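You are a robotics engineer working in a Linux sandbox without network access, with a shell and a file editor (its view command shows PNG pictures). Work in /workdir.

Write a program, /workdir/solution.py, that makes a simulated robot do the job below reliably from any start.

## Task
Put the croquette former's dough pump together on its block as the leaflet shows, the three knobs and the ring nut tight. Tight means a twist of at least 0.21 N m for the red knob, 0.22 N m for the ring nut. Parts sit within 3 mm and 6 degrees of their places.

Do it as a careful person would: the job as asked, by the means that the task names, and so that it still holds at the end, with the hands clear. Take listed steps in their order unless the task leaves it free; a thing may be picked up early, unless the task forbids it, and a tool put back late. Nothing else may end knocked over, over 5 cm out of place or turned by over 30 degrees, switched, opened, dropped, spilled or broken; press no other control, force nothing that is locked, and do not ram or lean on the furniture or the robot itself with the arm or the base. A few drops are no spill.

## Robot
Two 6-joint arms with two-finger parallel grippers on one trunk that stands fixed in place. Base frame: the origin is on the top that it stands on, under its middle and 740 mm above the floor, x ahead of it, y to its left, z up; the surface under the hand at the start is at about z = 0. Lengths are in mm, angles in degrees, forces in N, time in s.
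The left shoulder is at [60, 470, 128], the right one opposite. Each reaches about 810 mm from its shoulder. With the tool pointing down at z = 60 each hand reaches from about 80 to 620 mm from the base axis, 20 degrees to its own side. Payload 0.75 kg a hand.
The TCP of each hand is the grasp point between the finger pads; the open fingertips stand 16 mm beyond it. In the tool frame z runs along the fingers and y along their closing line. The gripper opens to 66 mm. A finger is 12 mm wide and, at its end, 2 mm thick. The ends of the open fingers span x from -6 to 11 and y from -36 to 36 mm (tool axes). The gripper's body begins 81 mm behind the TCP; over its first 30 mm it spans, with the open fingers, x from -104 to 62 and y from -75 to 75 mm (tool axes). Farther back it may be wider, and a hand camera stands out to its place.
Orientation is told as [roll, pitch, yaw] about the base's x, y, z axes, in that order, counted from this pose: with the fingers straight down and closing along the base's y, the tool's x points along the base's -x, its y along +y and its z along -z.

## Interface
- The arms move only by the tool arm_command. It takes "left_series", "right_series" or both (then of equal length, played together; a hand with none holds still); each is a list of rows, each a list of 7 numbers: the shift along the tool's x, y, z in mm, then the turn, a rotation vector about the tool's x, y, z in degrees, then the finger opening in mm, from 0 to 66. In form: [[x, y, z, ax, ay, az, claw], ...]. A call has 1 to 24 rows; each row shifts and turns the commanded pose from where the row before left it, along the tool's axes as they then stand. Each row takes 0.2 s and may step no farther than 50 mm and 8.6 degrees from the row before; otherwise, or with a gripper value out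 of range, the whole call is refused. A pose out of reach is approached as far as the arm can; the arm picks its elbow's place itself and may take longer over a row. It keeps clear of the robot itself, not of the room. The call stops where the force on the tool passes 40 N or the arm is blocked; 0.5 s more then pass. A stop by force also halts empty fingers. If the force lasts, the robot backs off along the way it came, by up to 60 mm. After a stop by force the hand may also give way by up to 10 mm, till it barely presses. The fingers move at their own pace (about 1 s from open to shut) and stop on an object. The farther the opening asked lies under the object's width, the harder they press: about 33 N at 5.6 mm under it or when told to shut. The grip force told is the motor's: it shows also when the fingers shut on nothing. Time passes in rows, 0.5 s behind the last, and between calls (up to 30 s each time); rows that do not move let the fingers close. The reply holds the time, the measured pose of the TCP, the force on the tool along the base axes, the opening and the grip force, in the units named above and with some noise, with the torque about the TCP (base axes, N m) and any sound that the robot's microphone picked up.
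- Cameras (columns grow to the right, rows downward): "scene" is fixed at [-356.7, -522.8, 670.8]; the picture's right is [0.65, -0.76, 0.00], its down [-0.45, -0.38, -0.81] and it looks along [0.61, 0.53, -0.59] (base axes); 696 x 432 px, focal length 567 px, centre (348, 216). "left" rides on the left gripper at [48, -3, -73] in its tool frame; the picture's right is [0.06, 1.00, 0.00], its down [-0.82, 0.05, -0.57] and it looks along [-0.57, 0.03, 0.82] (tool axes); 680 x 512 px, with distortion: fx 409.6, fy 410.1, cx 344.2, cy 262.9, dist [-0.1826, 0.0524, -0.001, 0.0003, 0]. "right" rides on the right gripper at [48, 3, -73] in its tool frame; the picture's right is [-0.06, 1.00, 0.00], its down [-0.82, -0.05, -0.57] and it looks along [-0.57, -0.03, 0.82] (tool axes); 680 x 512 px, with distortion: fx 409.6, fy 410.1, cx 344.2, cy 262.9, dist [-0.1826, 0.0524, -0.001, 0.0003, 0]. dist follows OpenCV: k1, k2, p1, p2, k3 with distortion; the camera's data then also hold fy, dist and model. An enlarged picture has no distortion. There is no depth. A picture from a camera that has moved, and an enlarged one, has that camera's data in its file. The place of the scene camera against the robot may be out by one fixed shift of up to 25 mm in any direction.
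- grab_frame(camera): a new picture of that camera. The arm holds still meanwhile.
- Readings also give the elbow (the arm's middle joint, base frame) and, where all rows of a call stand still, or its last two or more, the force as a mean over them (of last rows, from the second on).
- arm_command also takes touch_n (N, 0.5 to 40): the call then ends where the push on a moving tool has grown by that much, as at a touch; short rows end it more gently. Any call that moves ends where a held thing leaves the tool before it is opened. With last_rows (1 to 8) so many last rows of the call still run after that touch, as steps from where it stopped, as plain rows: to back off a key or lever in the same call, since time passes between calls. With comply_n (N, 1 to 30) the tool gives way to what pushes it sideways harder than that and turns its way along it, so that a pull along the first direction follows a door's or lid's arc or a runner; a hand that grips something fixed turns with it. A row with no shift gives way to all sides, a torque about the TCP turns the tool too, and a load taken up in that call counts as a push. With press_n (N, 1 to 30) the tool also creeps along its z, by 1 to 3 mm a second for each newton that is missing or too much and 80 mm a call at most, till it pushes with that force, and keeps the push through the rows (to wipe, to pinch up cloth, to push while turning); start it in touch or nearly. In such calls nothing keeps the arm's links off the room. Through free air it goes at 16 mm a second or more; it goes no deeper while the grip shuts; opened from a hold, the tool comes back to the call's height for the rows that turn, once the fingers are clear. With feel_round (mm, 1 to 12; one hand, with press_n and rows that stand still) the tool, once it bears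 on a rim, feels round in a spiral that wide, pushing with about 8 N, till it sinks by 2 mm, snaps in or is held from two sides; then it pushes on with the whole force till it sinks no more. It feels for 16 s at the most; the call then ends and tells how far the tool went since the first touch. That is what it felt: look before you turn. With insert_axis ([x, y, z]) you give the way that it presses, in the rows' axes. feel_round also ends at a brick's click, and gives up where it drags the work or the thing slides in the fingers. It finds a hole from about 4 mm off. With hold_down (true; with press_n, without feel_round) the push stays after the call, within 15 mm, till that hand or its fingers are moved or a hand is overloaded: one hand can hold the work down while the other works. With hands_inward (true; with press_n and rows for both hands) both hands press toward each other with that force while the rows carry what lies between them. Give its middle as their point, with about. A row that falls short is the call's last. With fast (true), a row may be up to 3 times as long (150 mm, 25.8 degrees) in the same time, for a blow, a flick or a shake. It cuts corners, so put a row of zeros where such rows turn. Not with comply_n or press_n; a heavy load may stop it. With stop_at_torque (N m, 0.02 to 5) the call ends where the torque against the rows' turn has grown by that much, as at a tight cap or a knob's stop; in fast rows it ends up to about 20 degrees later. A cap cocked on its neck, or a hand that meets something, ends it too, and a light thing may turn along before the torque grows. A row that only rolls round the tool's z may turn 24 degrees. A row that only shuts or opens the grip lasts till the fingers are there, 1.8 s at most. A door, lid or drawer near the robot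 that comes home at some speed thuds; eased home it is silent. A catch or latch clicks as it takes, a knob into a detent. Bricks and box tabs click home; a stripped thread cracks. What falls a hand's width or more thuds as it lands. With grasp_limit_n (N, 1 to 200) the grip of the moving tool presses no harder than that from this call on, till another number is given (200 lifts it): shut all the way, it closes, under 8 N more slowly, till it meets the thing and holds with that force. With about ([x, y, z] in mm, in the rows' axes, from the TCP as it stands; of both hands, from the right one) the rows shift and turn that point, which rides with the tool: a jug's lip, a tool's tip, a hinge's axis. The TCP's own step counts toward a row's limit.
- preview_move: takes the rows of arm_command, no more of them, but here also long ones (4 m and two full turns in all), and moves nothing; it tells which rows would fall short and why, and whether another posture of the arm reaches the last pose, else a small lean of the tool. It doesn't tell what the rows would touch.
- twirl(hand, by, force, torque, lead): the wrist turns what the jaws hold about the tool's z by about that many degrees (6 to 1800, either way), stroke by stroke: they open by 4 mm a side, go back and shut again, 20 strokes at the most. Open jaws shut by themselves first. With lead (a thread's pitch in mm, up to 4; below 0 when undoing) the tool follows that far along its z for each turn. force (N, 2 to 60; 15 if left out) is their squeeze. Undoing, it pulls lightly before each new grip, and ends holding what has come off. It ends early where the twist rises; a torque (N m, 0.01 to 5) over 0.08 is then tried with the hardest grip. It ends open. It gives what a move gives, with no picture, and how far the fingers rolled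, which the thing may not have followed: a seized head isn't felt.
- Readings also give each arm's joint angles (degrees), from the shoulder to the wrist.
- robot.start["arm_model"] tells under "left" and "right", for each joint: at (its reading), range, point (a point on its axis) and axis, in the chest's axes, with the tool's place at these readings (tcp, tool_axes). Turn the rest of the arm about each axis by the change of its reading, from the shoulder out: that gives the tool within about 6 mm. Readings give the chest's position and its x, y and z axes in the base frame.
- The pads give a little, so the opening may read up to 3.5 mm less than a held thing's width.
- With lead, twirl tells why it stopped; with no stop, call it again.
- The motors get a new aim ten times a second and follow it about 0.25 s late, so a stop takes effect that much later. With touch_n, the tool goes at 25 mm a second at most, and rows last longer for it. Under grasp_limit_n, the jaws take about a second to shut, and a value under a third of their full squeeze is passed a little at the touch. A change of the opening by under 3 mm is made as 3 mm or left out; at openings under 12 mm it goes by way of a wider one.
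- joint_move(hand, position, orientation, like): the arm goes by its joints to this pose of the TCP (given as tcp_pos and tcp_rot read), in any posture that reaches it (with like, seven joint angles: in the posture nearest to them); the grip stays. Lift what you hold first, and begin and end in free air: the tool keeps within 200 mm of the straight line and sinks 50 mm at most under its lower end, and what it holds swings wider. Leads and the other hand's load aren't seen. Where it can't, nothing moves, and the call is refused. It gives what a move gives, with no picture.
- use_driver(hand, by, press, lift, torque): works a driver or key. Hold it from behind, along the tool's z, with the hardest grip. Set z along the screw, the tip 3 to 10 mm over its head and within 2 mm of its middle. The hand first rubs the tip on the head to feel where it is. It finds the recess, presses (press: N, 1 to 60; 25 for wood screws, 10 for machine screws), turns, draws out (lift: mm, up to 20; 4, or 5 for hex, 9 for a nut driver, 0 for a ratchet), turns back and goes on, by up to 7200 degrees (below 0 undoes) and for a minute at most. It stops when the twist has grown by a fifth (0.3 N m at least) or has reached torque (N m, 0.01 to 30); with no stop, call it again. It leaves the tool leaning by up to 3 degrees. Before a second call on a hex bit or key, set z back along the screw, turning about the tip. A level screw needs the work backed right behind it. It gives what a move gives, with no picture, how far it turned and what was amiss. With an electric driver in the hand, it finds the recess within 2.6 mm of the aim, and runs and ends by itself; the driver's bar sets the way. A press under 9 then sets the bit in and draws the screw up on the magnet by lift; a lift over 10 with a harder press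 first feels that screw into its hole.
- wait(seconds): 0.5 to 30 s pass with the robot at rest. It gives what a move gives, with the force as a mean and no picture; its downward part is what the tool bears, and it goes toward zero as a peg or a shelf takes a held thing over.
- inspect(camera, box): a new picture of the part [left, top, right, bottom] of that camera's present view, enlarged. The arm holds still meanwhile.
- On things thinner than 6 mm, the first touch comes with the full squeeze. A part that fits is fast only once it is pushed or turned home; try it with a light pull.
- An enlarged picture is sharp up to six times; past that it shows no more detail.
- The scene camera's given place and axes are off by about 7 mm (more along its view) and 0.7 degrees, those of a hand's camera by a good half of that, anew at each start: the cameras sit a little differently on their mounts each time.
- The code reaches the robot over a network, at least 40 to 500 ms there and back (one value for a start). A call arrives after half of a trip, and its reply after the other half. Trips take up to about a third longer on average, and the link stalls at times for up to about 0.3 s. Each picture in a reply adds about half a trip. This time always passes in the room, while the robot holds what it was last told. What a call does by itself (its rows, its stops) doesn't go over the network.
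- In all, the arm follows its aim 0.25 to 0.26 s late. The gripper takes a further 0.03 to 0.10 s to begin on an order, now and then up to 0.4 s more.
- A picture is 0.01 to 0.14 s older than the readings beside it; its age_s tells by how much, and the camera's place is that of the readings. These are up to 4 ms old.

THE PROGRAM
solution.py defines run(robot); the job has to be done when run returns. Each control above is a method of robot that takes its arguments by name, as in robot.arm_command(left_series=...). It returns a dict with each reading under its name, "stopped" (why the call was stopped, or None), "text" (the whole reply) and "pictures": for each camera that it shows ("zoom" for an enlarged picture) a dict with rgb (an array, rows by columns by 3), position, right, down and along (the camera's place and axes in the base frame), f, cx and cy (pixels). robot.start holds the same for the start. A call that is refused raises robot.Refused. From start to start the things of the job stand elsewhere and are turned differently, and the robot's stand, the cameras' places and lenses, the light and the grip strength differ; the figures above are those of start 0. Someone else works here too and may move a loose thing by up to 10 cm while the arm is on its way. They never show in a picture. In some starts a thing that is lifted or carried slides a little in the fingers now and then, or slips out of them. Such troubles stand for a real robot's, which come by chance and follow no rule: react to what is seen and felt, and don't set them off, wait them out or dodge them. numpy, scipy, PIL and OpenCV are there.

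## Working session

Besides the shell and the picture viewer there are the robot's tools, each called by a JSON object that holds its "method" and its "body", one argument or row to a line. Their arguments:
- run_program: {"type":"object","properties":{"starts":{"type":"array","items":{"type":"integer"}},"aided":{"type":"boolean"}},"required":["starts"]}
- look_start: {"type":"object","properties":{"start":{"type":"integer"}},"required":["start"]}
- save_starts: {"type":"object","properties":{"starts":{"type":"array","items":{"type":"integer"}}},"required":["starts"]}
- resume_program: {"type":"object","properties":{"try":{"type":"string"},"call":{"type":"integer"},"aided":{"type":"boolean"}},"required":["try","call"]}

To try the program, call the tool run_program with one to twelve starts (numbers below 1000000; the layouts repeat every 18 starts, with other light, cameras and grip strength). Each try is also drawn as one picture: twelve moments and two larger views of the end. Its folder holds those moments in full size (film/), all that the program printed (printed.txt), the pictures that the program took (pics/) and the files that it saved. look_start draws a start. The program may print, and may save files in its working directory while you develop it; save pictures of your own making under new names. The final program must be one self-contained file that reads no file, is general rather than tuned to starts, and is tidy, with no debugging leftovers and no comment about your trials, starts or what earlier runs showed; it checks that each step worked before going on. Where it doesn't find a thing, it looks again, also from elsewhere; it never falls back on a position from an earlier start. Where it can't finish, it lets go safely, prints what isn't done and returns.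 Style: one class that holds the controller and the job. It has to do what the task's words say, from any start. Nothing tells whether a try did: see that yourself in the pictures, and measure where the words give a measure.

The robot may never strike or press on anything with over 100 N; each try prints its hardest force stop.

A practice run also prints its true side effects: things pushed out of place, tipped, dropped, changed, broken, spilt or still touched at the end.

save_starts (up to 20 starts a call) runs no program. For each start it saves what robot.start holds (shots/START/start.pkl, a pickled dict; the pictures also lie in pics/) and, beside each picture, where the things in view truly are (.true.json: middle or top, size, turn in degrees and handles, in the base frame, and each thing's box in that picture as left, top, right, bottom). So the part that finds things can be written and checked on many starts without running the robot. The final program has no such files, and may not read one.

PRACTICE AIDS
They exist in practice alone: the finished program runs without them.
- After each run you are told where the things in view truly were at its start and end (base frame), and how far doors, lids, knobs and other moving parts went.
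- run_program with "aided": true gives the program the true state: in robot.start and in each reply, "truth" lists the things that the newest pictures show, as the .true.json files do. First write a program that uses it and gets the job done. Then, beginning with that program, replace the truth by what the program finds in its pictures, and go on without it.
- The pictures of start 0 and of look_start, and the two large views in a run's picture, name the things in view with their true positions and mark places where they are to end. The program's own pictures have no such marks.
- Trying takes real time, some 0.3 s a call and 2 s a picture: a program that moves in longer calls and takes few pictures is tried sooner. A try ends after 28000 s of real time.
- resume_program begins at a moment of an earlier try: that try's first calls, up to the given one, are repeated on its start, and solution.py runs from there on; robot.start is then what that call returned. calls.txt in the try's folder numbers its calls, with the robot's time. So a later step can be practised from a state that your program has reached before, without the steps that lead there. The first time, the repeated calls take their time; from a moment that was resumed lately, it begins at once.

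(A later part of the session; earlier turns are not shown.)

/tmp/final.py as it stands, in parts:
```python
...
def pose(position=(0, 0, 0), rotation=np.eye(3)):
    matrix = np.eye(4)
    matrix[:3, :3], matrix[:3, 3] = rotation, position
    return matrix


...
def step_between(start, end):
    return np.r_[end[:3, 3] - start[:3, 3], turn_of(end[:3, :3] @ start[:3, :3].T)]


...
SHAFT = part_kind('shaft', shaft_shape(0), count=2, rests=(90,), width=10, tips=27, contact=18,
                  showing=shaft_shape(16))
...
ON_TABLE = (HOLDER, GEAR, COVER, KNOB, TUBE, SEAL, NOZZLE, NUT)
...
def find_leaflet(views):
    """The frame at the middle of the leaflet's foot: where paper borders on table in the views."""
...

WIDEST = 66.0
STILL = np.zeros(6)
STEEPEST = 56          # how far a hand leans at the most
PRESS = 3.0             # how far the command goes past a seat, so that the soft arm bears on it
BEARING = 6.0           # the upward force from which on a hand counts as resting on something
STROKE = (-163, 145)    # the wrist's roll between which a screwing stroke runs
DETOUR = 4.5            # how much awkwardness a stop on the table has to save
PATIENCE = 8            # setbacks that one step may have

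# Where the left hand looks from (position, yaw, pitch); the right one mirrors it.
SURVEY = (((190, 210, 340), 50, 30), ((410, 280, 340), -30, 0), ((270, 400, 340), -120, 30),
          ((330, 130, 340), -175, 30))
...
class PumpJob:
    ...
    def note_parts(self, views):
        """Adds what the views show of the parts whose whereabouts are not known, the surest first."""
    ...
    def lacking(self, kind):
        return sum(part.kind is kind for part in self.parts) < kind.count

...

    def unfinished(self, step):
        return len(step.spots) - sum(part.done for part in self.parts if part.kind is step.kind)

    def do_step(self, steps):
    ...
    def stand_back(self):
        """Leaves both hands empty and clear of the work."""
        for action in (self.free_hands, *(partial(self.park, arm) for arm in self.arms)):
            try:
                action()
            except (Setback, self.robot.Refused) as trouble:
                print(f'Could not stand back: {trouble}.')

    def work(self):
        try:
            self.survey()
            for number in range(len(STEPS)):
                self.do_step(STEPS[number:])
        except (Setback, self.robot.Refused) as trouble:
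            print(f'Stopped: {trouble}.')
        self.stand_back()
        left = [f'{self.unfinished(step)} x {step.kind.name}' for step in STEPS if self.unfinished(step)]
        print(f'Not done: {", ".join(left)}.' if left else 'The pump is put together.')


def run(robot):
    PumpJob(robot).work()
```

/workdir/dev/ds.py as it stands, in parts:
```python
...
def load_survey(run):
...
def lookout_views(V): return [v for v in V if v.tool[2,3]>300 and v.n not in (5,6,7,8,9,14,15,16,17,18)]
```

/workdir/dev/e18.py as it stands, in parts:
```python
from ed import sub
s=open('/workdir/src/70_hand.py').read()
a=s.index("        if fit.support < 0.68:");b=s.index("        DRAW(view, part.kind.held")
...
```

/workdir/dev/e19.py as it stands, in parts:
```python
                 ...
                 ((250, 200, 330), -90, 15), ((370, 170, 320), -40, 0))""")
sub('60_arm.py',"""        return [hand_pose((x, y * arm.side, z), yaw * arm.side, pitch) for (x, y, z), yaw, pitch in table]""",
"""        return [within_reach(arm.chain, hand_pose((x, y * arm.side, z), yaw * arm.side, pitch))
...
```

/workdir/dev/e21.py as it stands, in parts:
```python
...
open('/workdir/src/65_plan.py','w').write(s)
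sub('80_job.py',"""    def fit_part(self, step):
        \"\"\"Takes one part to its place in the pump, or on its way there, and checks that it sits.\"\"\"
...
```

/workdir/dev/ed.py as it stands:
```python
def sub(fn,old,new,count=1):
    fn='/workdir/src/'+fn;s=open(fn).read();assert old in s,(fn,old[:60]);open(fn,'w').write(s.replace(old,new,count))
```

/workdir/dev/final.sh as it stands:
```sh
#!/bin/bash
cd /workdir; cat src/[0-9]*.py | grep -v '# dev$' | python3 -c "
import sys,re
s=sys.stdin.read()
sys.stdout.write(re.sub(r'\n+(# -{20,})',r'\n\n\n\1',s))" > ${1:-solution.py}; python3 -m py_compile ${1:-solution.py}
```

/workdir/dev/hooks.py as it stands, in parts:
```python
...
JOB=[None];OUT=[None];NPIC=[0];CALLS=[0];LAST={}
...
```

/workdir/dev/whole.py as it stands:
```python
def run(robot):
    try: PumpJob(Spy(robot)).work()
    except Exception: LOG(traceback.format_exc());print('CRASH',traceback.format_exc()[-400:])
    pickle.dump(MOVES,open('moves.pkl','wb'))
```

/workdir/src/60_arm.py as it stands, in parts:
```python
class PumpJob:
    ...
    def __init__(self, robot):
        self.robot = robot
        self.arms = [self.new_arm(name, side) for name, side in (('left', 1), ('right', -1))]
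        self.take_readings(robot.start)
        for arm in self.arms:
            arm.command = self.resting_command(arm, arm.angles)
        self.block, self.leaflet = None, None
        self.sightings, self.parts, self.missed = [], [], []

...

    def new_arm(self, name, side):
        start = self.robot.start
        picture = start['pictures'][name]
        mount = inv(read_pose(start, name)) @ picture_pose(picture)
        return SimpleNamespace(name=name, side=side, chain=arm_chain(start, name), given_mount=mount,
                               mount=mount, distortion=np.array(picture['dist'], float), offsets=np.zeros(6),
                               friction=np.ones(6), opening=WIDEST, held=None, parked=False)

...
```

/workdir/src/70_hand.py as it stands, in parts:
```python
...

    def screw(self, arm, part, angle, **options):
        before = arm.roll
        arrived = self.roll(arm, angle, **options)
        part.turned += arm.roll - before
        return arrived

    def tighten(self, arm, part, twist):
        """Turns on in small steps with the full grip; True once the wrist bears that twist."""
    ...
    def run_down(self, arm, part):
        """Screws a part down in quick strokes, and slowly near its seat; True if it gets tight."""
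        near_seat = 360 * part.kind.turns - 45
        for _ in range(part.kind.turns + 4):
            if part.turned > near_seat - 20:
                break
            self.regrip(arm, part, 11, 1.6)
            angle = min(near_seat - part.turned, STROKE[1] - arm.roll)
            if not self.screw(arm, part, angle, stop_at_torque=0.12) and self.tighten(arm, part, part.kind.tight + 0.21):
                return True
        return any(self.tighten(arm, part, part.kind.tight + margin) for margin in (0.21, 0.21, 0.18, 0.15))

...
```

```bash
cd /workdir/dev && cat > _e.py <<'EOF'
from ed import sub
sub('60_arm.py','''        self.robot = robot
''','''        self.robot = robot
        JOB[0] = self  # dev
''')
sub('70_hand.py','''        near_seat = 360 * part.kind.turns - 45
''','''        near_seat, tight = 360 * part.kind.turns - 45, part.kind.tight
''')
sub('70_hand.py','''self.tighten(arm, part, part.kind.tight + 0.21):''','''self.tighten(arm, part, tight + MARGINS[0]):''')
sub('70_hand.py','''        return any(self.tighten(arm, part, part.kind.tight + margin) for margin in (0.21, 0.21, 0.18, 0.15))''','''        return any(self.tighten(arm, part, tight + margin) for margin in MARGINS)''')
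sub('70_hand.py','''    def screw(self, arm, part, angle, **options):
''','''    def screw(self, arm, part, angle, **options):
        """Rolls the gripped part on and counts how far it went; False if the stroke was cut short."""
''')
sub('80_job.py','''    def work(self):
        try:''','''    def work(self):
        """Does the whole job as far as it can be done, and says what is left."""
        try:''')
sub('80_job.py','''            print(f'Stopped: {trouble}.')
        self.stand_back()
''','''            print(f'Stopped: {trouble}.')
        finally:
            self.stand_back()
''')
sub('80_job.py','''    def unfinished(self, step):
''','''    def unfinished(self, step):
        """How many parts of a step are not yet in place and tight."""
''')
sub('60_arm.py','''    def new_arm(self, name, side):
''','''    def new_arm(self, name, side):
        """What is known of an arm: its model, its calibration, and the state of its hand."""
''')
s=open('../src/55_misc.py').read();a=s.index('WIDEST = ');b=s.index('# Where the left hand')
s=s[:a]+'''WIDEST = 66.0
STILL = np.zeros(6)
STEEPEST = 56                       # how far a hand leans at the most
PRESS = 3.0                         # how far the command goes past a seat, so that the soft arm bears on it
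BEARING = 6.0                       # the upward force from which on a hand counts as resting on something
STROKE = (-163, 145)                # the wrist's roll between which a screwing stroke runs
MARGINS = (0.21, 0.21, 0.18, 0.15)  # twist beyond tight that covers the wrist's friction, stroke by stroke
DETOUR = 4.5                        # how much awkwardness a stop on the table has to save
PATIENCE = 8                        # setbacks that one step may have

'''+s[b:];open('../src/55_misc.py','w').write(s)
EOF
python3 _e.py; rm _e.py; cd ..; bash dev/final.sh /tmp/final.py; awk 'length>116{print NR": "$0}' /tmp/final.py; grep -nE "LOG|DRAW|CHECK|SAVE|STATE|GAUGE|MOVED|JOB|dev|truth|open\(" /tmp/final.py; bash dev/mk.sh dev/whole.py; (python3 dev/fake3.py 0 7 2>&1 | cut -c1-520 & python3 dev/fake3.py 13 16 2>&1 | cut -c1-520; wait) | sed 's/   / /g; s/ ;/;/g'; cd dev; cat > lf.py <<'EOF'
from ds import *
lib.LOG=lambda *a:None
def one(run):
    job,V,P=load_survey(run);L=lookout_views(V)[:8];old=job.leaflet;job.parts=[];job.missed=[];job.leaflet=find_leaflet(L);job.note_parts(L)
    err=max(min(norm(p.frame[:2,3]-F[:2,3]) for k,F in P+[(p.kind,pose((9e3,0,0)))] if k is p.kind) for p in job.parts if p.kind is not SHAFT)
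    return run[-8:],step_between(old,job.leaflet)[[0,1,5]],[k.name for k in ON_TABLE if job.lacking(k)],round(err,1)
if __name__=='__main__':
    from multiprocessing import Pool
    cv2.setNumThreads(1)
    for o in Pool(2).map(one,sorted(glob.glob('/workdir/runs/019_*'))): print(*o)
EOF
time python3 lf.py
```

```text
1641:             if not self.screw(arm, part, angle, stop_at_torque=0.12) and self.tighten(arm, part, tight + MARGINS[0]):
start 13 (257, 50) []: shaft r 1.0 0; shaft r 1.7 -7; gear l 2.8 -7; gear r 11.0 -28; cover l 17.3 42; knob l 0.0 0; knob l 0.0 0; knob l 1.3 0; filling tube r 1.0 0; seal r 6.4 0; nozzle r 2.0 0; ring nut r 0.8 0;The pump is put together.
 t 620 cpu 14
start 16 (257, 0) []: shaft r 1.0 0; shaft r 1.5 -7; gear r 1.7 0; gear r 1.7 0; cover l 0.4 0; knob l 0.0 0; knob l 6.3 -7 RELAY [240. 180.]; knob l 0.2 0; knob l 19.8 21 RELAY [400. -20.]; knob r 0.4 0; filling tube l 3.4 -14; seal l 8.4 -14; nozzle r 2.0 0; ring nut r 0.8 0;The pump is put together.
 t 656 cpu 16
start 0 (307, 50) []: shaft r 1.5 -7; shaft r 2.8 -14; gear r 2.0 -7; gear r 5.6 -21; cover l 2.8 0; knob l 0.0 0; knob l 0.0 0; knob l 0.0 0; filling tube l 3.3 -14; seal r 7.1 -7; nozzle r 5.2 -14; ring nut r 10.6 21 RELAY [ 160. -180.]; ring nut r 0.8 0;The pump is put together.
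 t 640 cpu 16
start 7 (257, 50) []: seal r 18.8 21 RELAY [ 280. -140.]; shaft r 1.0 0; shaft r 1.7 -7; gear r 2.2 -7; gear r 3.8 -14; cover l 0.5 0; knob l 0.0 0; knob r 0.0 0; knob l 0.0 0; filling tube r 2.6 -14; seal r 6.5 0; nozzle r 2.0 0; ring nut r 0.8 0;The pump is put together.
 t 630 cpu 14
_start13 [0. 0. 0.] [] 1.7
_start20 [0. 0. 0.] [] 1.2
_start24 [0. 0. 0.] [] 2.4
_start26 [0. 0. 0.] [] 1.7
_start27 [0. 0. 0.] [] 2.8
_start28 [0.  0.  2.5] [] 0.9
_start29 [0. 0. 0.] [] 2.2
9_start3 [0. 0. 0.] [] 2.3
_start30 [0. 0. 0.] [] 1.4
_start32 [0. 0. 0.] [] 1.9
_start33 [0. 0. 0.] [] 2.7
_start34 [ 0. -8.  0.] [] 1.4
real	1m40.146s
user	3m11.484s
sys	0m3.809s
```

```bash
cd /workdir/dev && python3 - <<'EOF'
from ed import sub
sub('70_hand.py','''            angle = min(near_seat - part.turned, STROKE[1] - arm.roll)
            if not self.screw(arm, part, angle, stop_at_torque=0.12) and self.tighten(arm, part, tight + MARGINS[0]):
''','''            angle = min(near_seat - part.turned, STROKE[1] - arm.roll)
            ran_freely = self.screw(arm, part, angle, stop_at_torque=0.12)
            if not ran_freely and self.tighten(arm, part, tight + MARGINS[0]):
''')
EOF
cd ..; bash dev/mk.sh dev/whole.py
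```

```text
(no output)
```

{"method": "run_program", "body": {
  "starts": [62,63,64,65,66,67,68,69,70,71,72,73],
  "aided": true
}}

```text
start 62: the program ran to its end; ended at 991 s after 501 calls; force stops 0; side effects: none; picture: runs/026_start62/film.png
truly, at the start (base frame, mm): gear shaft middle [315.0, -227.0, 28.0], turned -80.0 degrees; pump gear middle [210.0, -472.0, 16.0], turned 20.0 degrees; gear shaft middle [325.0, -287.0, 28.0], turned -80.0 degrees; pump gear middle [167.0, -110.0, 16.0], turned -172.0 degrees; pump cover middle [236.0, 303.0, 17.0], turned -76.0 degrees; filling tube middle [472.0, -231.0, 24.0], turned -23.0 degrees; nozzle seal middle [150.0, -298.0, 3.0], turned -94.0 degrees; dough nozzle middle [401.0, 110.0, 18.0], turned -119.0 degrees; red knob middle [292.0, 463.0, 12.0], turned 6.0 degrees; red knob middle [409.0, -123.0, 12.0], turned 58.0 degrees; red knob middle [247.0, 145.0, 12.0], turned 122.0 degrees; ring nut middle [385.0, -456.0, 8.0], turned 91.0 degrees; shaft block middle [320.0, -257.0, 10.0], turned -80.0 degrees
truly, at the end (base frame, mm): pump gear middle [307.0, -20.0, 36.0], turned 75.0 degrees; pump gear middle [308.0, 21.0, 36.0], turned 128.0 degrees; pump cover middle [304.0, 0.0, 55.0], turned -90.0 degrees; filling tube middle [345.0, -76.0, 70.0], turned -8.0 degrees; dough nozzle middle [345.0, -75.0, 75.0], turned -164.0 degrees; red knob middle [357.0, 0.0, 57.0], turned -76.0 degrees; red knob middle [259.0, -68.0, 57.0], turned 46.0 degrees; red knob middle [259.0, 68.0, 57.0], turned 99.0 degrees; ring nut middle [345.0, -75.0, 64.0], turned 157.0 degrees; shaft block middle [320.0, -258.0, 10.0], turned -81.0 degrees
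Setback: the knob is not where it was.
The pump is put together.

start 63: the program ran to its end; ended at 1125 s after 515 calls; force stops 0; side effects: none; picture: runs/026_start63/film.png
truly, at the start (base frame, mm): gear shaft middle [371.0, -130.0, 28.0], turned -104.0 degrees; pump gear middle [453.0, 86.0, 16.0], turned 126.0 degrees; gear shaft middle [356.0, -188.0, 28.0], turned -104.0 degrees; pump gear middle [456.0, -276.0, 16.0], turned -73.0 degrees; pump cover middle [126.0, 256.0, 17.0], turned -156.0 degrees; filling tube middle [473.0, 154.0, 24.0], turned 46.0 degrees; nozzle seal middle [410.0, -52.0, 3.0], turned -47.0 degrees; dough nozzle middle [200.0, -146.0, 18.0], turned 149.0 degrees; red knob middle [366.0, 296.0, 12.0], turned -179.0 degrees; red knob middle [459.0, 313.0, 12.0], turned 56.0 degrees; red knob middle [363.0, 393.0, 12.0], turned 82.0 degrees; ring nut middle [223.0, -267.0, 8.0], turned 83.0 degrees; shaft block middle [363.0, -159.0, 10.0], turned -104.0 degrees; leaflet middle [664.0, 117.0, 133.0], turned -92.0 degrees
truly, at the end (base frame, mm): pump gear middle [307.0, 80.0, 36.0], turned 110.0 degrees; gear shaft middle [307.0, 79.0, 28.0], turned -89.0 degrees; pump gear middle [307.0, 120.0, 36.0], turned -43.0 degrees; pump cover middle [304.0, 99.0, 55.0], turned -90.0 degrees; filling tube middle [346.0, 25.0, 70.0], turned 16.0 degrees; dough nozzle middle [345.0, 25.0, 75.0], turned 149.0 degrees; red knob middle [259.0, 168.0, 57.0], turned 131.0 degrees; red knob middle [259.0, 32.0, 57.0], turned -11.0 degrees; red knob middle [357.0, 100.0, 57.0], turned 35.0 degrees; ring nut middle [345.0, 25.0, 64.0], turned 101.0 degrees; shaft block middle [363.0, -159.0, 10.0], turned -105.0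 degrees
Setback: the knob is not where it was.
The pump is put together.

start 64: the program ran to its end; ended at 975 s after 509 calls; force stops 0; side effects: none; picture: runs/026_start64/film.png
truly, at the start (base frame, mm): gear shaft middle [356.0, -232.0, 28.0], turned -96.0 degrees; pump gear middle [218.0, -179.0, 16.0], turned -89.0 degrees; gear shaft middle [350.0, -291.0, 28.0], turned -96.0 degrees; pump gear middle [131.0, -233.0, 16.0], turned -118.0 degrees; pump cover middle [71.0, 198.0, 17.0], turned -147.0 degrees; filling tube middle [327.0, -165.0, 24.0], turned 49.0 degrees; nozzle seal middle [433.0, -14.0, 3.0], turned 61.0 degrees; dough nozzle middle [451.0, -266.0, 18.0], turned 71.0 degrees; red knob middle [166.0, 32.0, 12.0], turned 129.0 degrees; red knob middle [393.0, 255.0, 12.0], turned 93.0 degrees; red knob middle [381.0, 179.0, 12.0], turned 2.0 degrees; ring nut middle [174.0, -96.0, 8.0], turned 64.0 degrees; shaft block middle [353.0, -262.0, 10.0], turned -96.0 degrees; leaflet middle [651.0, 17.0, 133.0], turned -94.0 degrees
truly, at the end (base frame, mm): gear shaft middle [307.0, 20.0, 28.0], turned -66.0 degrees; pump gear middle [307.0, -21.0, 36.0], turned -90.0 degrees; gear shaft middle [307.0, -20.0, 28.0], turned -68.0 degrees; pump gear middle [307.0, 20.0, 36.0], turned -162.0 degrees; pump cover middle [304.0, -1.0, 55.0], turned -90.0 degrees; filling tube middle [346.0, -75.0, 70.0], turned 66.0 degrees; nozzle seal middle [346.0, -75.0, 55.0], turned 42.0 degrees; dough nozzle middle [346.0, -75.0, 75.0], turned 102.0 degrees; red knob middle [259.0, -68.0, 57.0], turned 151.0 degrees; red knob middle [357.0, 0.0, 57.0], turned 26.0 degrees; red knob middle [259.0, 68.0, 57.0], turned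 -37.0 degrees; ring nut middle [345.0, -75.0, 64.0], turned 39.0 degrees; shaft block middle [353.0, -261.0, 10.0], turned -96.0 degrees
Setback: the knob is not where it was.
The pump is put together.

start 65: the program ran to its end; ended at 1284 s after 572 calls; force stops 0; side effects: none; picture: runs/026_start65/film.png
truly, at the start (base frame, mm): gear shaft middle [310.0, -136.0, 28.0], turned -95.0 degrees; pump gear middle [215.0, -232.0, 16.0], turned 40.0 degrees; gear shaft middle [305.0, -196.0, 28.0], turned -95.0 degrees; pump gear middle [387.0, -157.0, 16.0], turned 17.0 degrees; pump cover middle [247.0, 411.0, 17.0], turned 107.0 degrees; filling tube middle [104.0, -4.0, 24.0], turned -9.0 degrees; nozzle seal middle [382.0, 20.0, 3.0], turned -139.0 degrees; dough nozzle middle [255.0, -62.0, 18.0], turned -107.0 degrees; red knob middle [445.0, 120.0, 12.0], turned 7.0 degrees; red knob middle [282.0, 245.0, 12.0], turned -170.0 degrees; red knob middle [117.0, 243.0, 12.0], turned 112.0 degrees; ring nut middle [229.0, -328.0, 8.0], turned 132.0 degrees; shaft block middle [307.0, -166.0, 10.0], turned -95.0 degrees; leaflet middle [593.0, 69.0, 133.0], turned -85.0 degrees
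truly, at the end (base frame, mm): pump gear middle [257.0, 121.0, 36.0], turned 60.0 degrees; pump gear middle [256.0, 79.0, 36.0], turned 52.0 degrees; pump cover middle [253.0, 100.0, 55.0], turned -90.0 degrees; filling tube middle [294.0, 25.0, 70.0], turned -94.0 degrees; nozzle seal middle [295.0, 25.0, 55.0], turned -167.0 degrees; dough nozzle middle [294.0, 25.0, 75.0], turned -107.0 degrees; red knob middle [209.0, 32.0, 57.0], turned -4.0 degrees; red knob middle [209.0, 168.0, 57.0], turned 154.0 degrees; red knob middle [307.0, 100.0, 57.0], turned 44.0 degrees; ring nut middle [295.0, 25.0, 64.0], turned 130.0 degrees; shaft block middle [307.0, -166.0, 10.0], turned -94.0 degrees
Setback: the knob slipped out of the fingers.
Setback: the ring nut slipped out of the fingers.
The pump is put together.

start 66: the program ran to its end; ended at 1011 s after 493 calls; force stops 0; side effects: none; picture: runs/026_start66/film.png
truly, at the start (base frame, mm): gear shaft middle [221.0, -76.0, 28.0], turned -81.0 degrees; pump gear middle [157.0, 104.0, 16.0], turned -120.0 degrees; gear shaft middle [230.0, -135.0, 28.0], turned -81.0 degrees; pump gear middle [43.0, -242.0, 16.0], turned -6.0 degrees; pump cover middle [265.0, 395.0, 17.0], turned -95.0 degrees; filling tube middle [275.0, -323.0, 24.0], turned 4.0 degrees; nozzle seal middle [430.0, -186.0, 3.0], turned 73.0 degrees; dough nozzle middle [512.0, 12.0, 18.0], turned 136.0 degrees; red knob middle [418.0, 351.0, 12.0], turned 103.0 degrees; red knob middle [423.0, 292.0, 12.0], turned -171.0 degrees; red knob middle [503.0, 171.0, 12.0], turned -136.0 degrees; ring nut middle [252.0, -240.0, 8.0], turned 90.0 degrees; shaft block middle [225.0, -105.0, 10.0], turned -81.0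 degrees; leaflet middle [673.0, 163.0, 133.0], turned -91.0 degrees
truly, at the end (base frame, mm): pump cover middle [304.0, 100.0, 55.0], turned -89.0 degrees; filling tube middle [345.0, 24.0, 70.0], turned 34.0 degrees; dough nozzle middle [345.0, 25.0, 75.0], turned 121.0 degrees; red knob middle [259.0, 32.0, 57.0], turned 35.0 degrees; ring nut middle [345.0, 25.0, 64.0], turned 94.0 degrees; shaft block middle [226.0, -105.0, 10.0], turned -81.0 degrees
The pump is put together.

start 67: the program ran to its end; ended at 887 s after 481 calls; force stops 0; side effects: none; picture: runs/026_start67/film.png
truly, at the start (base frame, mm): gear shaft middle [303.0, -108.0, 28.0], turned -105.0 degrees; pump gear middle [70.0, -109.0, 16.0], turned -42.0 degrees; gear shaft middle [287.0, -166.0, 28.0], turned -105.0 degrees; pump gear middle [450.0, 30.0, 16.0], turned -70.0 degrees; pump cover middle [51.0, 197.0, 17.0], turned -90.0 degrees; filling tube middle [200.0, -96.0, 24.0], turned -122.0 degrees; nozzle seal middle [363.0, -218.0, 3.0], turned 72.0 degrees; dough nozzle middle [409.0, -142.0, 18.0], turned 17.0 degrees; red knob middle [316.0, 314.0, 12.0], turned -97.0 degrees; red knob middle [448.0, 351.0, 12.0], turned -43.0 degrees; red knob middle [351.0, 254.0, 12.0], turned -130.0 degrees; ring nut middle [233.0, -359.0, 8.0], turned -135.0 degrees; shaft block middle [295.0, -137.0, 10.0], turned -105.0 degrees; leaflet middle [605.0, 153.0, 133.0], turned -87.0 degrees
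truly, at the end (base frame, mm): gear shaft middle [257.0, 30.0, 28.0], turned -92.0 degrees; pump gear middle [257.0, 29.0, 36.0], turned -118.0 degrees; gear shaft middle [257.0, 71.0, 28.0], turned -74.0 degrees; pump gear middle [257.0, 70.0, 36.0], turned -85.0 degrees; pump cover middle [253.0, 49.0, 55.0], turned -90.0 degrees; filling tube middle [295.0, -25.0, 70.0], turned -136.0 degrees; nozzle seal middle [295.0, -25.0, 55.0], turned 85.0 degrees; dough nozzle middle [295.0, -26.0, 75.0], turned 32.0 degrees; red knob middle [307.0, 50.0, 57.0], turned -148.0 degrees; red knob middle [209.0, -18.0, 57.0], turned -83.0 degrees; red knob middle [209.0, 118.0, 57.0], turned -180.0 degrees; ring nut middle [295.0, -25.0, 64.0], turned -120.0 degrees; shaft block middle [294.0, -136.0, 10.0], turned -106.0 degrees; leaflet middle [605.0, 153.0, 133.0], turned -87.0 degrees
The pump is put together.

start 68: the program ran to its end; ended at 1061 s after 513 calls; force stops 0; side effects: none; picture: runs/026_start68/film.png
truly, at the start (base frame, mm): gear shaft middle [259.0, -276.0, 28.0], turned -88.0 degrees; pump gear middle [183.0, -344.0, 16.0], turned 179.0 degrees; gear shaft middle [261.0, -336.0, 28.0], turned -88.0 degrees; pump gear middle [400.0, -57.0, 16.0], turned 145.0 degrees; pump cover middle [138.0, 218.0, 17.0], turned 109.0 degrees; filling tube middle [438.0, -178.0, 24.0], turned 154.0 degrees; nozzle seal middle [459.0, -318.0, 3.0], turned 39.0 degrees; dough nozzle middle [425.0, -403.0, 18.0], turned 71.0 degrees; red knob middle [431.0, 84.0, 12.0], turned -30.0 degrees; red knob middle [298.0, -204.0, 12.0], turned -75.0 degrees; red knob middle [289.0, 104.0, 12.0], turned -159.0 degrees; ring nut middle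 [256.0, -443.0, 8.0], turned 48.0 degrees; shaft block middle [260.0, -306.0, 10.0], turned -88.0 degrees
truly, at the end (base frame, mm): pump gear middle [257.0, -70.0, 36.0], turned -166.0 degrees; pump gear middle [257.0, -29.0, 36.0], turned -168.0 degrees; pump cover middle [254.0, -51.0, 55.0], turned -90.0 degrees; filling tube middle [295.0, -124.0, 70.0], turned 137.0 degrees; dough nozzle middle [295.0, -125.0, 75.0], turned 115.0 degrees; red knob middle [209.0, 18.0, 57.0], turned -97.0 degrees; red knob middle [307.0, -50.0, 57.0], turned -86.0 degrees; red knob middle [209.0, -118.0, 57.0], turned -179.0 degrees; ring nut middle [295.0, -125.0, 64.0], turned 83.0 degrees; shaft block middle [260.0, -306.0, 10.0], turned -88.0 degrees; leaflet middle [600.0, -148.0, 133.0], turned -87.0 degrees
Setback: the knob is not where it was.
The pump is put together.

start 69: the program ran to its end; ended at 1032 s after 500 calls; force stops 0; side effects: none; picture: runs/026_start69/film.png
truly, at the start (base frame, mm): gear shaft middle [340.0, -181.0, 28.0], turned -88.0 degrees; pump gear middle [223.0, -147.0, 16.0], turned 180.0 degrees; gear shaft middle [341.0, -241.0, 28.0], turned -88.0 degrees; pump gear middle [481.0, -363.0, 16.0], turned 38.0 degrees; pump cover middle [250.0, 335.0, 17.0], turned -48.0 degrees; filling tube middle [337.0, -362.0, 24.0], turned 136.0 degrees; nozzle seal middle [452.0, -138.0, 3.0], turned -134.0 degrees; dough nozzle middle [476.0, -11.0, 18.0], turned -116.0 degrees; red knob middle [433.0, 205.0, 12.0], turned 13.0 degrees; red knob middle [266.0, 154.0, 12.0], turned 109.0 degrees; red knob middle [339.0, 191.0, 12.0], turned -177.0 degrees; ring nut middle [453.0, -216.0, 8.0], turned -135.0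 degrees; shaft block middle [341.0, -211.0, 10.0], turned -88.0 degrees; leaflet middle [668.0, 11.0, 133.0], turned -89.0 degrees
truly, at the end (base frame, mm): gear shaft middle [308.0, 21.0, 28.0], turned -61.0 degrees; pump gear middle [308.0, 21.0, 36.0], turned -151.0 degrees; gear shaft middle [307.0, -20.0, 28.0], turned -44.0 degrees; pump gear middle [308.0, -20.0, 36.0], turned 83.0 degrees; pump cover middle [304.0, 0.0, 55.0], turned -90.0 degrees; dough nozzle middle [345.0, -76.0, 75.0], turned -116.0 degrees; red knob middle [259.0, -68.0, 57.0], turned -55.0 degrees; red knob middle [357.0, 0.0, 57.0], turned 90.0 degrees; red knob middle [259.0, 68.0, 57.0], turned 150.0 degrees; ring nut middle [345.0, -75.0, 64.0], turned -116.0 degrees; shaft block middle [341.0, -211.0, 10.0], turned -88.0 degrees
The pump is put together.

start 70: the program ran to its end; ended at 1051 s after 520 calls; force stops 0; side effects: none; picture: runs/026_start70/film.png
truly, at the start (base frame, mm): gear shaft middle [464.0, -70.0, 28.0], turned -110.0 degrees; pump gear middle [451.0, -345.0, 16.0], turned 139.0 degrees; gear shaft middle [444.0, -126.0, 28.0], turned -110.0 degrees; pump gear middle [328.0, -303.0, 16.0], turned 68.0 degrees; pump cover middle [214.0, 289.0, 17.0], turned -27.0 degrees; filling tube middle [274.0, 135.0, 24.0], turned 149.0 degrees; nozzle seal middle [417.0, 39.0, 3.0], turned -13.0 degrees; dough nozzle middle [249.0, -167.0, 18.0], turned -85.0 degrees; red knob middle [123.0, 36.0, 12.0], turned 71.0 degrees; red knob middle [367.0, 396.0, 12.0], turned -77.0 degrees; red knob middle [505.0, 82.0, 12.0], turned 102.0 degrees; ring nut middle [198.0, -261.0, 8.0], turned -166.0 degrees; shaft block middle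 [454.0, -98.0, 10.0], turned -110.0 degrees; leaflet middle [656.0, -3.0, 133.0], turned -88.0 degrees
truly, at the end (base frame, mm): pump gear middle [307.0, 21.0, 36.0], turned -167.0 degrees; pump gear middle [307.0, -20.0, 36.0], turned 99.0 degrees; pump cover middle [304.0, 0.0, 55.0], turned -90.0 degrees; filling tube middle [345.0, -74.0, 70.0], turned 149.0 degrees; nozzle seal middle [345.0, -75.0, 55.0], turned 16.0 degrees; dough nozzle middle [345.0, -75.0, 75.0], turned -85.0 degrees; red knob middle [259.0, -68.0, 57.0], turned -54.0 degrees; red knob middle [259.0, 68.0, 57.0], turned -142.0 degrees; red knob middle [357.0, 0.0, 57.0], turned 97.0 degrees; ring nut middle [345.0, -75.0, 64.0], turned -179.0 degrees; shaft block middle [453.0, -98.0, 10.0], turned -109.0 degrees
The pump is put together.

start 71: the program ran to its end; ended at 1061 s after 530 calls; force stops 0; side effects: none; picture: runs/026_start71/film.png
truly, at the start (base frame, mm): gear shaft middle [333.0, -65.0, 28.0], turned -111.0 degrees; pump gear middle [451.0, 6.0, 16.0], turned 120.0 degrees; gear shaft middle [312.0, -121.0, 28.0], turned -111.0 degrees; pump gear middle [151.0, -205.0, 16.0], turned 49.0 degrees; pump cover middle [283.0, 435.0, 17.0], turned 167.0 degrees; filling tube middle [455.0, 75.0, 24.0], turned 172.0 degrees; nozzle seal middle [98.0, 100.0, 3.0], turned -87.0 degrees; dough nozzle middle [425.0, -182.0, 18.0], turned 89.0 degrees; red knob middle [161.0, 80.0, 12.0], turned 135.0 degrees; red knob middle [469.0, 283.0, 12.0], turned 125.0 degrees; red knob middle [453.0, 152.0, 12.0], turned 62.0 degrees; ring nut middle [494.0, -286.0, 8.0], turned -2.0 degrees; shaft block middle [323.0, -93.0, 10.0], turned -111.0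 degrees; leaflet middle [674.0, 83.0, 133.0], turned -89.0 degrees
truly, at the end (base frame, mm): gear shaft middle [307.0, 120.0, 28.0], turned -99.0 degrees; pump gear middle [307.0, 79.0, 36.0], turned 120.0 degrees; gear shaft middle [307.0, 79.0, 28.0], turned -83.0 degrees; pump gear middle [307.0, 119.0, 36.0], turned 78.0 degrees; pump cover middle [304.0, 99.0, 55.0], turned -90.0 degrees; filling tube middle [345.0, 25.0, 70.0], turned 178.0 degrees; dough nozzle middle [345.0, 25.0, 75.0], turned 119.0 degrees; red knob middle [357.0, 100.0, 57.0], turned 83.0 degrees; red knob middle [259.0, 32.0, 57.0], turned 65.0 degrees; red knob middle [259.0, 168.0, 57.0], turned 26.0 degrees; ring nut middle [345.0, 25.0, 64.0], turned 0.0 degrees; shaft block middle [322.0, -92.0, 10.0], turned -112.0 degrees
Setback: the knob is not where it was.
Setback: the filling tube is not where it was.
The pump is put together.

start 72: the program ran to its end; ended at 942 s after 495 calls; force stops 0; side effects: none; picture: runs/026_start72/film.png
truly, at the start (base frame, mm): gear shaft middle [268.0, -157.0, 28.0], turned -87.0 degrees; pump gear middle [313.0, -309.0, 16.0], turned 154.0 degrees; gear shaft middle [272.0, -217.0, 28.0], turned -87.0 degrees; pump gear middle [146.0, -18.0, 16.0], turned 122.0 degrees; pump cover middle [145.0, 268.0, 17.0], turned 81.0 degrees; filling tube middle [326.0, 130.0, 24.0], turned 161.0 degrees; nozzle seal middle [119.0, -300.0, 3.0], turned -151.0 degrees; dough nozzle middle [123.0, -132.0, 18.0], turned -121.0 degrees; red knob middle [337.0, 265.0, 12.0], turned 37.0 degrees; red knob middle [412.0, 257.0, 12.0], turned 120.0 degrees; red knob middle [465.0, 353.0, 12.0], turned -119.0 degrees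; ring nut middle [584.0, -268.0, 8.0], turned 153.0 degrees; shaft block middle [270.0, -187.0, 10.0], turned -87.0 degrees; leaflet middle [617.0, -1.0, 133.0], turned -92.0 degrees
truly, at the end (base frame, mm): pump gear middle [306.0, -20.0, 36.0], turned -168.0 degrees; pump gear middle [307.0, 21.0, 36.0], turned 55.0 degrees; pump cover middle [304.0, 0.0, 55.0], turned -90.0 degrees; filling tube middle [345.0, -75.0, 70.0], turned 144.0 degrees; dough nozzle middle [345.0, -75.0, 75.0], turned 120.0 degrees; red knob middle [259.0, -68.0, 57.0], turned -52.0 degrees; red knob middle [357.0, 0.0, 57.0], turned 69.0 degrees; red knob middle [259.0, 68.0, 57.0], turned 173.0 degrees; ring nut middle [345.0, -75.0, 64.0], turned -84.0 degrees; shaft block middle [270.0, -188.0, 10.0], turned -87.0 degrees
The pump is put together.

start 73: the program ran to its end; ended at 1135 s after 484 calls; force stops 0; side effects: none; picture: runs/026_start73/film.png
truly, at the start (base frame, mm): gear shaft middle [292.0, -104.0, 28.0], turned -86.0 degrees; pump gear middle [177.0, -106.0, 16.0], turned 77.0 degrees; gear shaft middle [296.0, -164.0, 28.0], turned -86.0 degrees; pump gear middle [105.0, -201.0, 16.0], turned -28.0 degrees; pump cover middle [135.0, 266.0, 17.0], turned -134.0 degrees; filling tube middle [482.0, -227.0, 24.0], turned -143.0 degrees; nozzle seal middle [202.0, -200.0, 3.0], turned 112.0 degrees; dough nozzle middle [592.0, -235.0, 18.0], turned -76.0 degrees; red knob middle [403.0, -131.0, 12.0], turned -19.0 degrees; red knob middle [438.0, 162.0, 12.0], turned -53.0 degrees; red knob middle [439.0, 309.0, 12.0], turned -76.0 degrees; ring nut middle [404.0, -373.0, 8.0], turned -50.0 degrees; shaft block middle [294.0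, -134.0, 10.0], turned -86.0 degrees; leaflet middle [613.0, 40.0, 133.0], turned -100.0 degrees
truly, at the end (base frame, mm): gear shaft middle [307.0, 71.0, 28.0], turned -88.0 degrees; pump gear middle [307.0, 30.0, 36.0], turned 62.0 degrees; gear shaft middle [307.0, 30.0, 28.0], turned -56.0 degrees; pump gear middle [307.0, 71.0, 36.0], turned -85.0 degrees; pump cover middle [304.0, 49.0, 55.0], turned -90.0 degrees; dough nozzle middle [345.0, -24.0, 75.0], turned 180.0 degrees; red knob middle [259.0, -18.0, 57.0], turned -41.0 degrees; red knob middle [259.0, 118.0, 57.0], turned -91.0 degrees; red knob middle [357.0, 50.0, 57.0], turned -143.0 degrees; ring nut middle [345.0, -25.0, 64.0], turned -12.0 degrees; shaft block middle [293.0, -134.0, 10.0], turned -86.0 degrees
Setback: the cover is not where it was.
The pump is put together.
```

```bash
cd /workdir && ls && cat dev/final.sh && ls runs | tail -15 && grep -B3 "not where" runs/026_*/out.txt | head -80
```

```text
__pycache__
dev
pics
runs
shots
solution.py
src
src_v20
src_v23
src_v25
start0
view
#!/bin/bash
cd /workdir; cat src/[0-9]*.py | grep -v '# dev$' | python3 -c "
import sys,re
s=sys.stdin.read()
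sys.stdout.write(re.sub(r'\n+(# -{20,})',r'\n\n\n\1',s))" > ${1:-solution.py}; python3 -m py_compile ${1:-solution.py}
025_start58
025_start59
025_start61
026_start62
026_start63
026_start64
026_start65
026_start66
026_start67
026_start68
026_start69
026_start70
026_start71
026_start72
026_start73
runs/026_start62/out.txt-[219 429s] picture 39 right grain 0.046
runs/026_start62/out.txt-[219 429s] examine knob 0.03 9 [-0.38  0.7   0.   -0.   -0.   -0.65]
runs/026_start62/out.txt-[219 429s]   truth knob in block [  28.79 -158.84   12.  ] [0.0, 23.0] yaw 55.0 tilt 0 est-true [73.12 36.28 -0.5 ] est tilt 0.0
runs/026_start62/out.txt:[219 429s] SETBACK the knob is not where it was
--
runs/026_start63/out.txt-[248 544s] picture 45 left grain 0.094
runs/026_start63/out.txt-[248 544s] examine knob 0.05 12 [ 0.03 -0.31 -0.01  0.    0.   -1.09]
runs/026_start63/out.txt-[248 544s]   truth knob in block [113.55 223.63  12.  ] [0.0, 23.0] yaw 89.0 tilt 0 est-true [-57.58  69.53  -0.51] est tilt 0.0
runs/026_start63/out.txt:[248 544s] SETBACK the knob is not where it was
--
runs/026_start64/out.txt-[236 444s] picture 42 left grain 0.075
runs/026_start64/out.txt-[236 444s] examine knob 0.03 7 [-0.23 -0.19  0.01  0.   -0.    0.57]
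runs/026_start64/out.txt-[236 444s]   truth knob in block [ 94.91 344.03  12.  ] [0.0, 23.0] yaw 94.0 tilt 0 est-true [ -9.93 -88.4   -0.49] est tilt 0.0
runs/026_start64/out.txt:[236 444s] SETBACK the knob is not where it was
--
runs/026_start68/out.txt-[231 478s] picture 39 left grain 0.040
runs/026_start68/out.txt-[231 478s] examine knob 0.40 106 [ 0.25 -3.01 -0.    0.02 -0.03  0.04]
runs/026_start68/out.txt-[231 478s]   truth knob in block [ 31.65 154.86  12.  ] [0.0, 23.0] yaw -159.0 tilt 0 est-true [-0.43  1.3  -0.5 ] est tilt 0.0
runs/026_start68/out.txt:[231 478s] SETBACK the knob is not where it was
--
runs/026_start71/out.txt-[234 466s] picture 43 left grain 0.044
runs/026_start71/out.txt-[234 466s] examine knob 0.34 92 [-2.   -1.98  0.04 -0.02 -0.07 -1.28]
runs/026_start71/out.txt-[234 466s]   truth knob in block [146.83  52.88  12.  ] [0.0, 23.0] yaw 62.0 tilt 0 est-true [ 1.27  0.62 -0.46] est tilt 0.1
runs/026_start71/out.txt:[234 466s] SETBACK the knob is not where it was
--
runs/026_start71/out.txt-[388 786s] picture 57 left grain 0.043
runs/026_start71/out.txt-[388 786s] examine filling tube 0.04 13 [-0.71  0.01  0.    0.    0.   -0.31]
runs/026_start71/out.txt-[388 786s]   truth filling tube in block [112.88 -60.13  24.  ] [0.0, 48.0] yaw 176.0 tilt 0 est-true [38.12 37.6   0.  ] est tilt 0.0
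runs/026_start71/out.txt:[388 786s] SETBACK the filling tube is not where it was
--
runs/026_start73/out.txt-[130 307s] picture 34 left grain 0.036
runs/026_start73/out.txt-[130 307s] examine cover 0.09 33 [ 0.88  0.28 -0.01  0.08 -0.01  0.32]
runs/026_start73/out.txt-[130 307s]   truth cover in block [-257.1   192.03   17.  ] [0.0, 34.0] yaw -135.0 tilt 0 est-true [85.92 23.81 -0.05] est tilt 0.1
runs/026_start73/out.txt:[130 307s] SETBACK the cover is not where it was
```

```bash
cd /workdir && grep -B12 -A25 "not where" runs/026_start68/out.txt | cut -c1-200; echo ------; grep -B12 -A22 "knob is not where" runs/026_start71/out.txt | cut -c1-200; echo; grep -h "examine knob" runs/026_*/out.txt | awk '{print $5}' | sort -n | tr '\n' ' '
```

```text
[225 465s] move right [307.18 -49.43 102.21] err [ 0.57  0.52  0.2   0.39 -0.21 -0.01] F [1.3 2.1 0.8] w 39.8
[226 465s] picture 38 right grain 0.076
[226 465s] in pump knob 0.82 212 [-0.35  0.15 -0.26  0.67  1.09 33.9 ]
[226 465s]   truth knob in block [49.6   0.86 57.  ] [46.0, 69.0] yaw -86.0 tilt 0 est-true [ 0.29 -0.77  0.24] est tilt 1.3
[226 465s] STATE 226 knob
[228 473s] move right [ 260.04 -390.51  199.86] err [ 0.04 -0.51 -0.14 -0.13  0.47  0.19] F [ 0.5 -0.3  0.3] w 39.8
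[229 473s] preview_move {} every row is in reach
[229 473s] chosen knob left cost 0.1 -60 0 -75.0 0.0 tilt 0 0 [288.4  108.35   0.  ] [209.9   16.74  53.5 ]
[230 478s] move left [288.27 105.6   64.74] err [-0.13 -2.75  0.74 -0.3  -0.12 -0.15] F [ 0.1 -2.9 -1.3] w 46.0
[231 478s] picture 39 left grain 0.040
[231 478s] examine knob 0.40 106 [ 0.25 -3.01 -0.    0.02 -0.03  0.04]
[231 478s]   truth knob in block [ 31.65 154.86  12.  ] [0.0, 23.0] yaw -159.0 tilt 0 est-true [-0.43  1.3  -0.5 ] est tilt 0.0
[231 478s] SETBACK the knob is not where it was
[231 478s] STATE 231 knob
[232 478s] preview_move {} every row is in reach
[232 478s] chosen knob left cost 0.2 -30 0 -75.0 0.0 tilt 0 0 [430.81  85.61   0.  ] [209.9   16.74  53.5 ]
[233 483s] move left [430.35  85.91  60.85] err [-0.46  0.29 -3.15  0.08  0.08  0.06] F [ 3.3 -4.1  0.1] w 46.0
[234 483s] picture 40 left grain 0.034
[234 483s] examine knob 0.63 173 [-0.8   0.57 -0.31  0.05 -0.11 -0.85]
[234 483s]   truth knob in block [173.65 134.82  12.  ] [0.0, 23.0] yaw -30.0 tilt 0 est-true [-1.18  1.4  -0.81] est tilt 0.1
[235 485s] move left [430.09  84.83  27.63] err [ 0.11 -1.34  0.94 -0.3  -0.07 -0.03] F [ 0.8 -2.2  0.2] w 46.0
[236 487s] move left [430.06  85.76  25.21] err [ 0.08 -0.41  1.52 -0.07 -0.1  -0.01] F [-0.5 -0.5 -0.9] w 46.0
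[237 489s] fingers 0 30.4
[238 491s] move left [430.62  85.36  47.61] err [ 0.03  0.07  0.42 -0.03  0.04  0.01] F [-0.1 -0.2  0.5] w 30.4
[239 495s] move left [208.63  17.69  90.95] err [-1.39  1.22 -0.57  0.25  0.11 -0.02] F [ 0.5 -0.7 -1.1] w 30.4
[240 495s] picture 41 left grain 0.052
[240 495s] load knob 0.74 138 [ 0.25  0.86  1.06 -0.06  0.06 -0.05]
[240 495s]   truth knob in block [-49.37  70.89  75.  ] [63.0, 86.0] yaw -75.0 tilt 1 est-true [ 0.31 -2.19  0.32] est tilt 0.3
[240 495s] block here 0.94 220 [-0.13 -1.52  0.51 -0.05 -0.27  0.17]
[240 495s] miss [-0.5   2.37  3.6   0.37  0.33 -0.22]
[241 498s] move left [208.9   14.58  85.76] err [ 0.32  0.13 -0.05 -0.05  0.02 -0.12] F [-0.3 -0.5 -0.6] w 30.4
[242 499s] push left [209.31  14.61  82.86] err [0.73 0.16 1.56 0.07 0.03 0.2 ] F [ 0.4 -0.2  1.5] w 30.4
[242 499s] to go 2.6 of 1.0 [0.71 0.19]
[243 501s] push left [209.62  14.82  81.46] err [1.03 0.37 4.15 0.07 0.03 0.31] F [-0.1  2.4  9.4] w 30.4
[243 501s] to go 1.2 of -3.0 [1.02 0.41]
[245 510s] push left [209.79  14.86  80.98] err [ 0.55 -1.22  3.67 -0.83 -0.19  0.2 ] F [ 2.6 -5.6 -2.3] w 30.4
[246 511s] fingers 40 40.6
[247 514s] move left [210.02  15.13 113.08] err [ 0.36 -0.13  0.1  -0.13 -0.08  0.1 ] F [-0.3  0.1 -0.8] w 40.6
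------
[229 459s] fingers 40 40.2
[230 461s] move left [259.18  29.61 102.42] err [ 0.13 -0.2   0.2   0.11  0.16  0.09] F [ 0.4 -0.4 -0.5] w 40.2
[231 461s] picture 42 left grain 0.041
[231 461s] in pump knob 0.76 196 [ 0.53 -0.48  0.59 -0.37 -0.62  5.37]
[231 461s]   truth knob in block [-47.12 -67.2   57.  ] [46.0, 69.0] yaw 65.0 tilt 0 est-true [-0.47 -1.2   1.08] est tilt 0.7
[231 461s] STATE 231 knob
[232 461s] preview_move {} every row is in reach
[232 461s] chosen knob left cost 0.0 -45 0 -45.0 0.0 tilt 0 0 [457.78 151.73   0.  ] [357.08  97.34  53.5 ]
[233 466s] move left [456.39 151.7   63.24] err [-1.39 -0.04 -0.76 -0.    0.2   0.48] F [ 2.7 -2.5  0.8] w 46.2
[234 466s] picture 43 left grain 0.044
[234 466s] examine knob 0.34 92 [-2.   -1.98  0.04 -0.02 -0.07 -1.28]
[234 466s]   truth knob in block [146.83  52.88  12.  ] [0.0, 23.0] yaw 62.0 tilt 0 est-true [ 1.27  0.62 -0.46] est tilt 0.1
[234 466s] SETBACK the knob is not where it was
[234 466s] STATE 234 knob
[235 466s] preview_move {} every row is in reach
[235 466s] chosen knob left cost 5.9 -15 7 -75.0 7.0 tilt 0 0 [159.56  79.31   0.  ] [160. 180.   0.]
[236 472s] move left [164.24  77.67  63.44] err [-1.21 -0.06  0.73  0.12  0.16  0.2 ] F [ 0.9 -0.1 -0.2] w 46.2
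[237 472s] picture 44 left grain 0.033
[237 472s] examine knob 0.65 145 [ 1.07 -0.61  0.31 -0.08 -0.31 -0.5 ]
[237 472s]   truth knob in block [-145.14  -19.24   12.  ] [0.0, 23.0] yaw 135.0 tilt 0 est-true [-1.16 -1.54 -0.19] est tilt 0.3
[238 475s] move left [162.39  78.36  26.64] err [ 0.31  0.05  0.33 -0.11  0.16  0.13] F [ 0.1  2.5 -1.7] w 46.2
[239 476s] move left [162.25  77.76  24.06] err [ 0.53 -0.65  0.74 -0.3  -0.09  0.04] F [0.8 0.1 0.4] w 46.2
[240 477s] move left [162.16  78.55  23.86] err [ 0.44  0.14  0.53 -0.01 -0.18 -0.1 ] F [ 0.7  0.2 -0.1] w 46.2
[241 478s] fingers 0 29.1
[242 481s] move left [162.47  79.24  46.47] err [ 0.5   0.78  0.53  0.07 -0.14 -0.06] F [-0.6  0.6 -0.2] w 29.1
[243 486s] move left [159.8  178.19  39.99] err [-0.62 -0.22  0.46  0.04  0.01 -0.03] F [-0.6  0.4  0.2] w 29.1
[244 486s] picture 45 left grain 0.039
[244 486s] load knob 0.75 104 [-0.24  0.08 -1.08 -0.26 -0.36 -0.15]
[244 486s]   truth knob in block [-147.18   81.76   28.  ] [16.0, 39.0] yaw 75.0 tilt 1 est-true [-1.49 -1.29  0.82] est tilt 0.3
[244 486s] miss [-0.65 -0.06  7.32 -0.22 -0.22  0.04]
[245 488s] move left [159.68 178.84  31.64] err [-0.71  0.21  0.16 -0.    0.01 -0.21] F [-0.2  1.2 -0.3] w 29.1
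[246 489s] push left [160.06 179.16  26.21] err [-0.33  0.53 -1.77  0.29  0.08  0.09] F [-0.1  0.1  1.8] w 29.1
[246 489s] to go 3.7 of 5.5 [-0.36  0.64]
[247 490s] push left [160.82 178.16  23.74] err [ 0.44 -0.48  0.26 -0.2  -0.02  0.17] F [0.3 0.  5.6] w 29.1
[247 490s] to go 1.3 of 1.0 [ 0.44 -0.56]

0.03 0.03 0.05 0.34 0.40 0.52 0.52 0.55 0.55 0.56 0.57 0.58 0.59 0.61 0.63 0.65 0.66 0.68 0.68 0.69 0.69 0.69 0.70 0.70 0.70 0.70 0.70 0.71 0.71 0.71 0.71 0.71 0.71 0.71 0.72 0.72 0.73 0.74 0.74 0.74 0.76 0.78 0.79 0.80 0.85 0.88 0.96 
```

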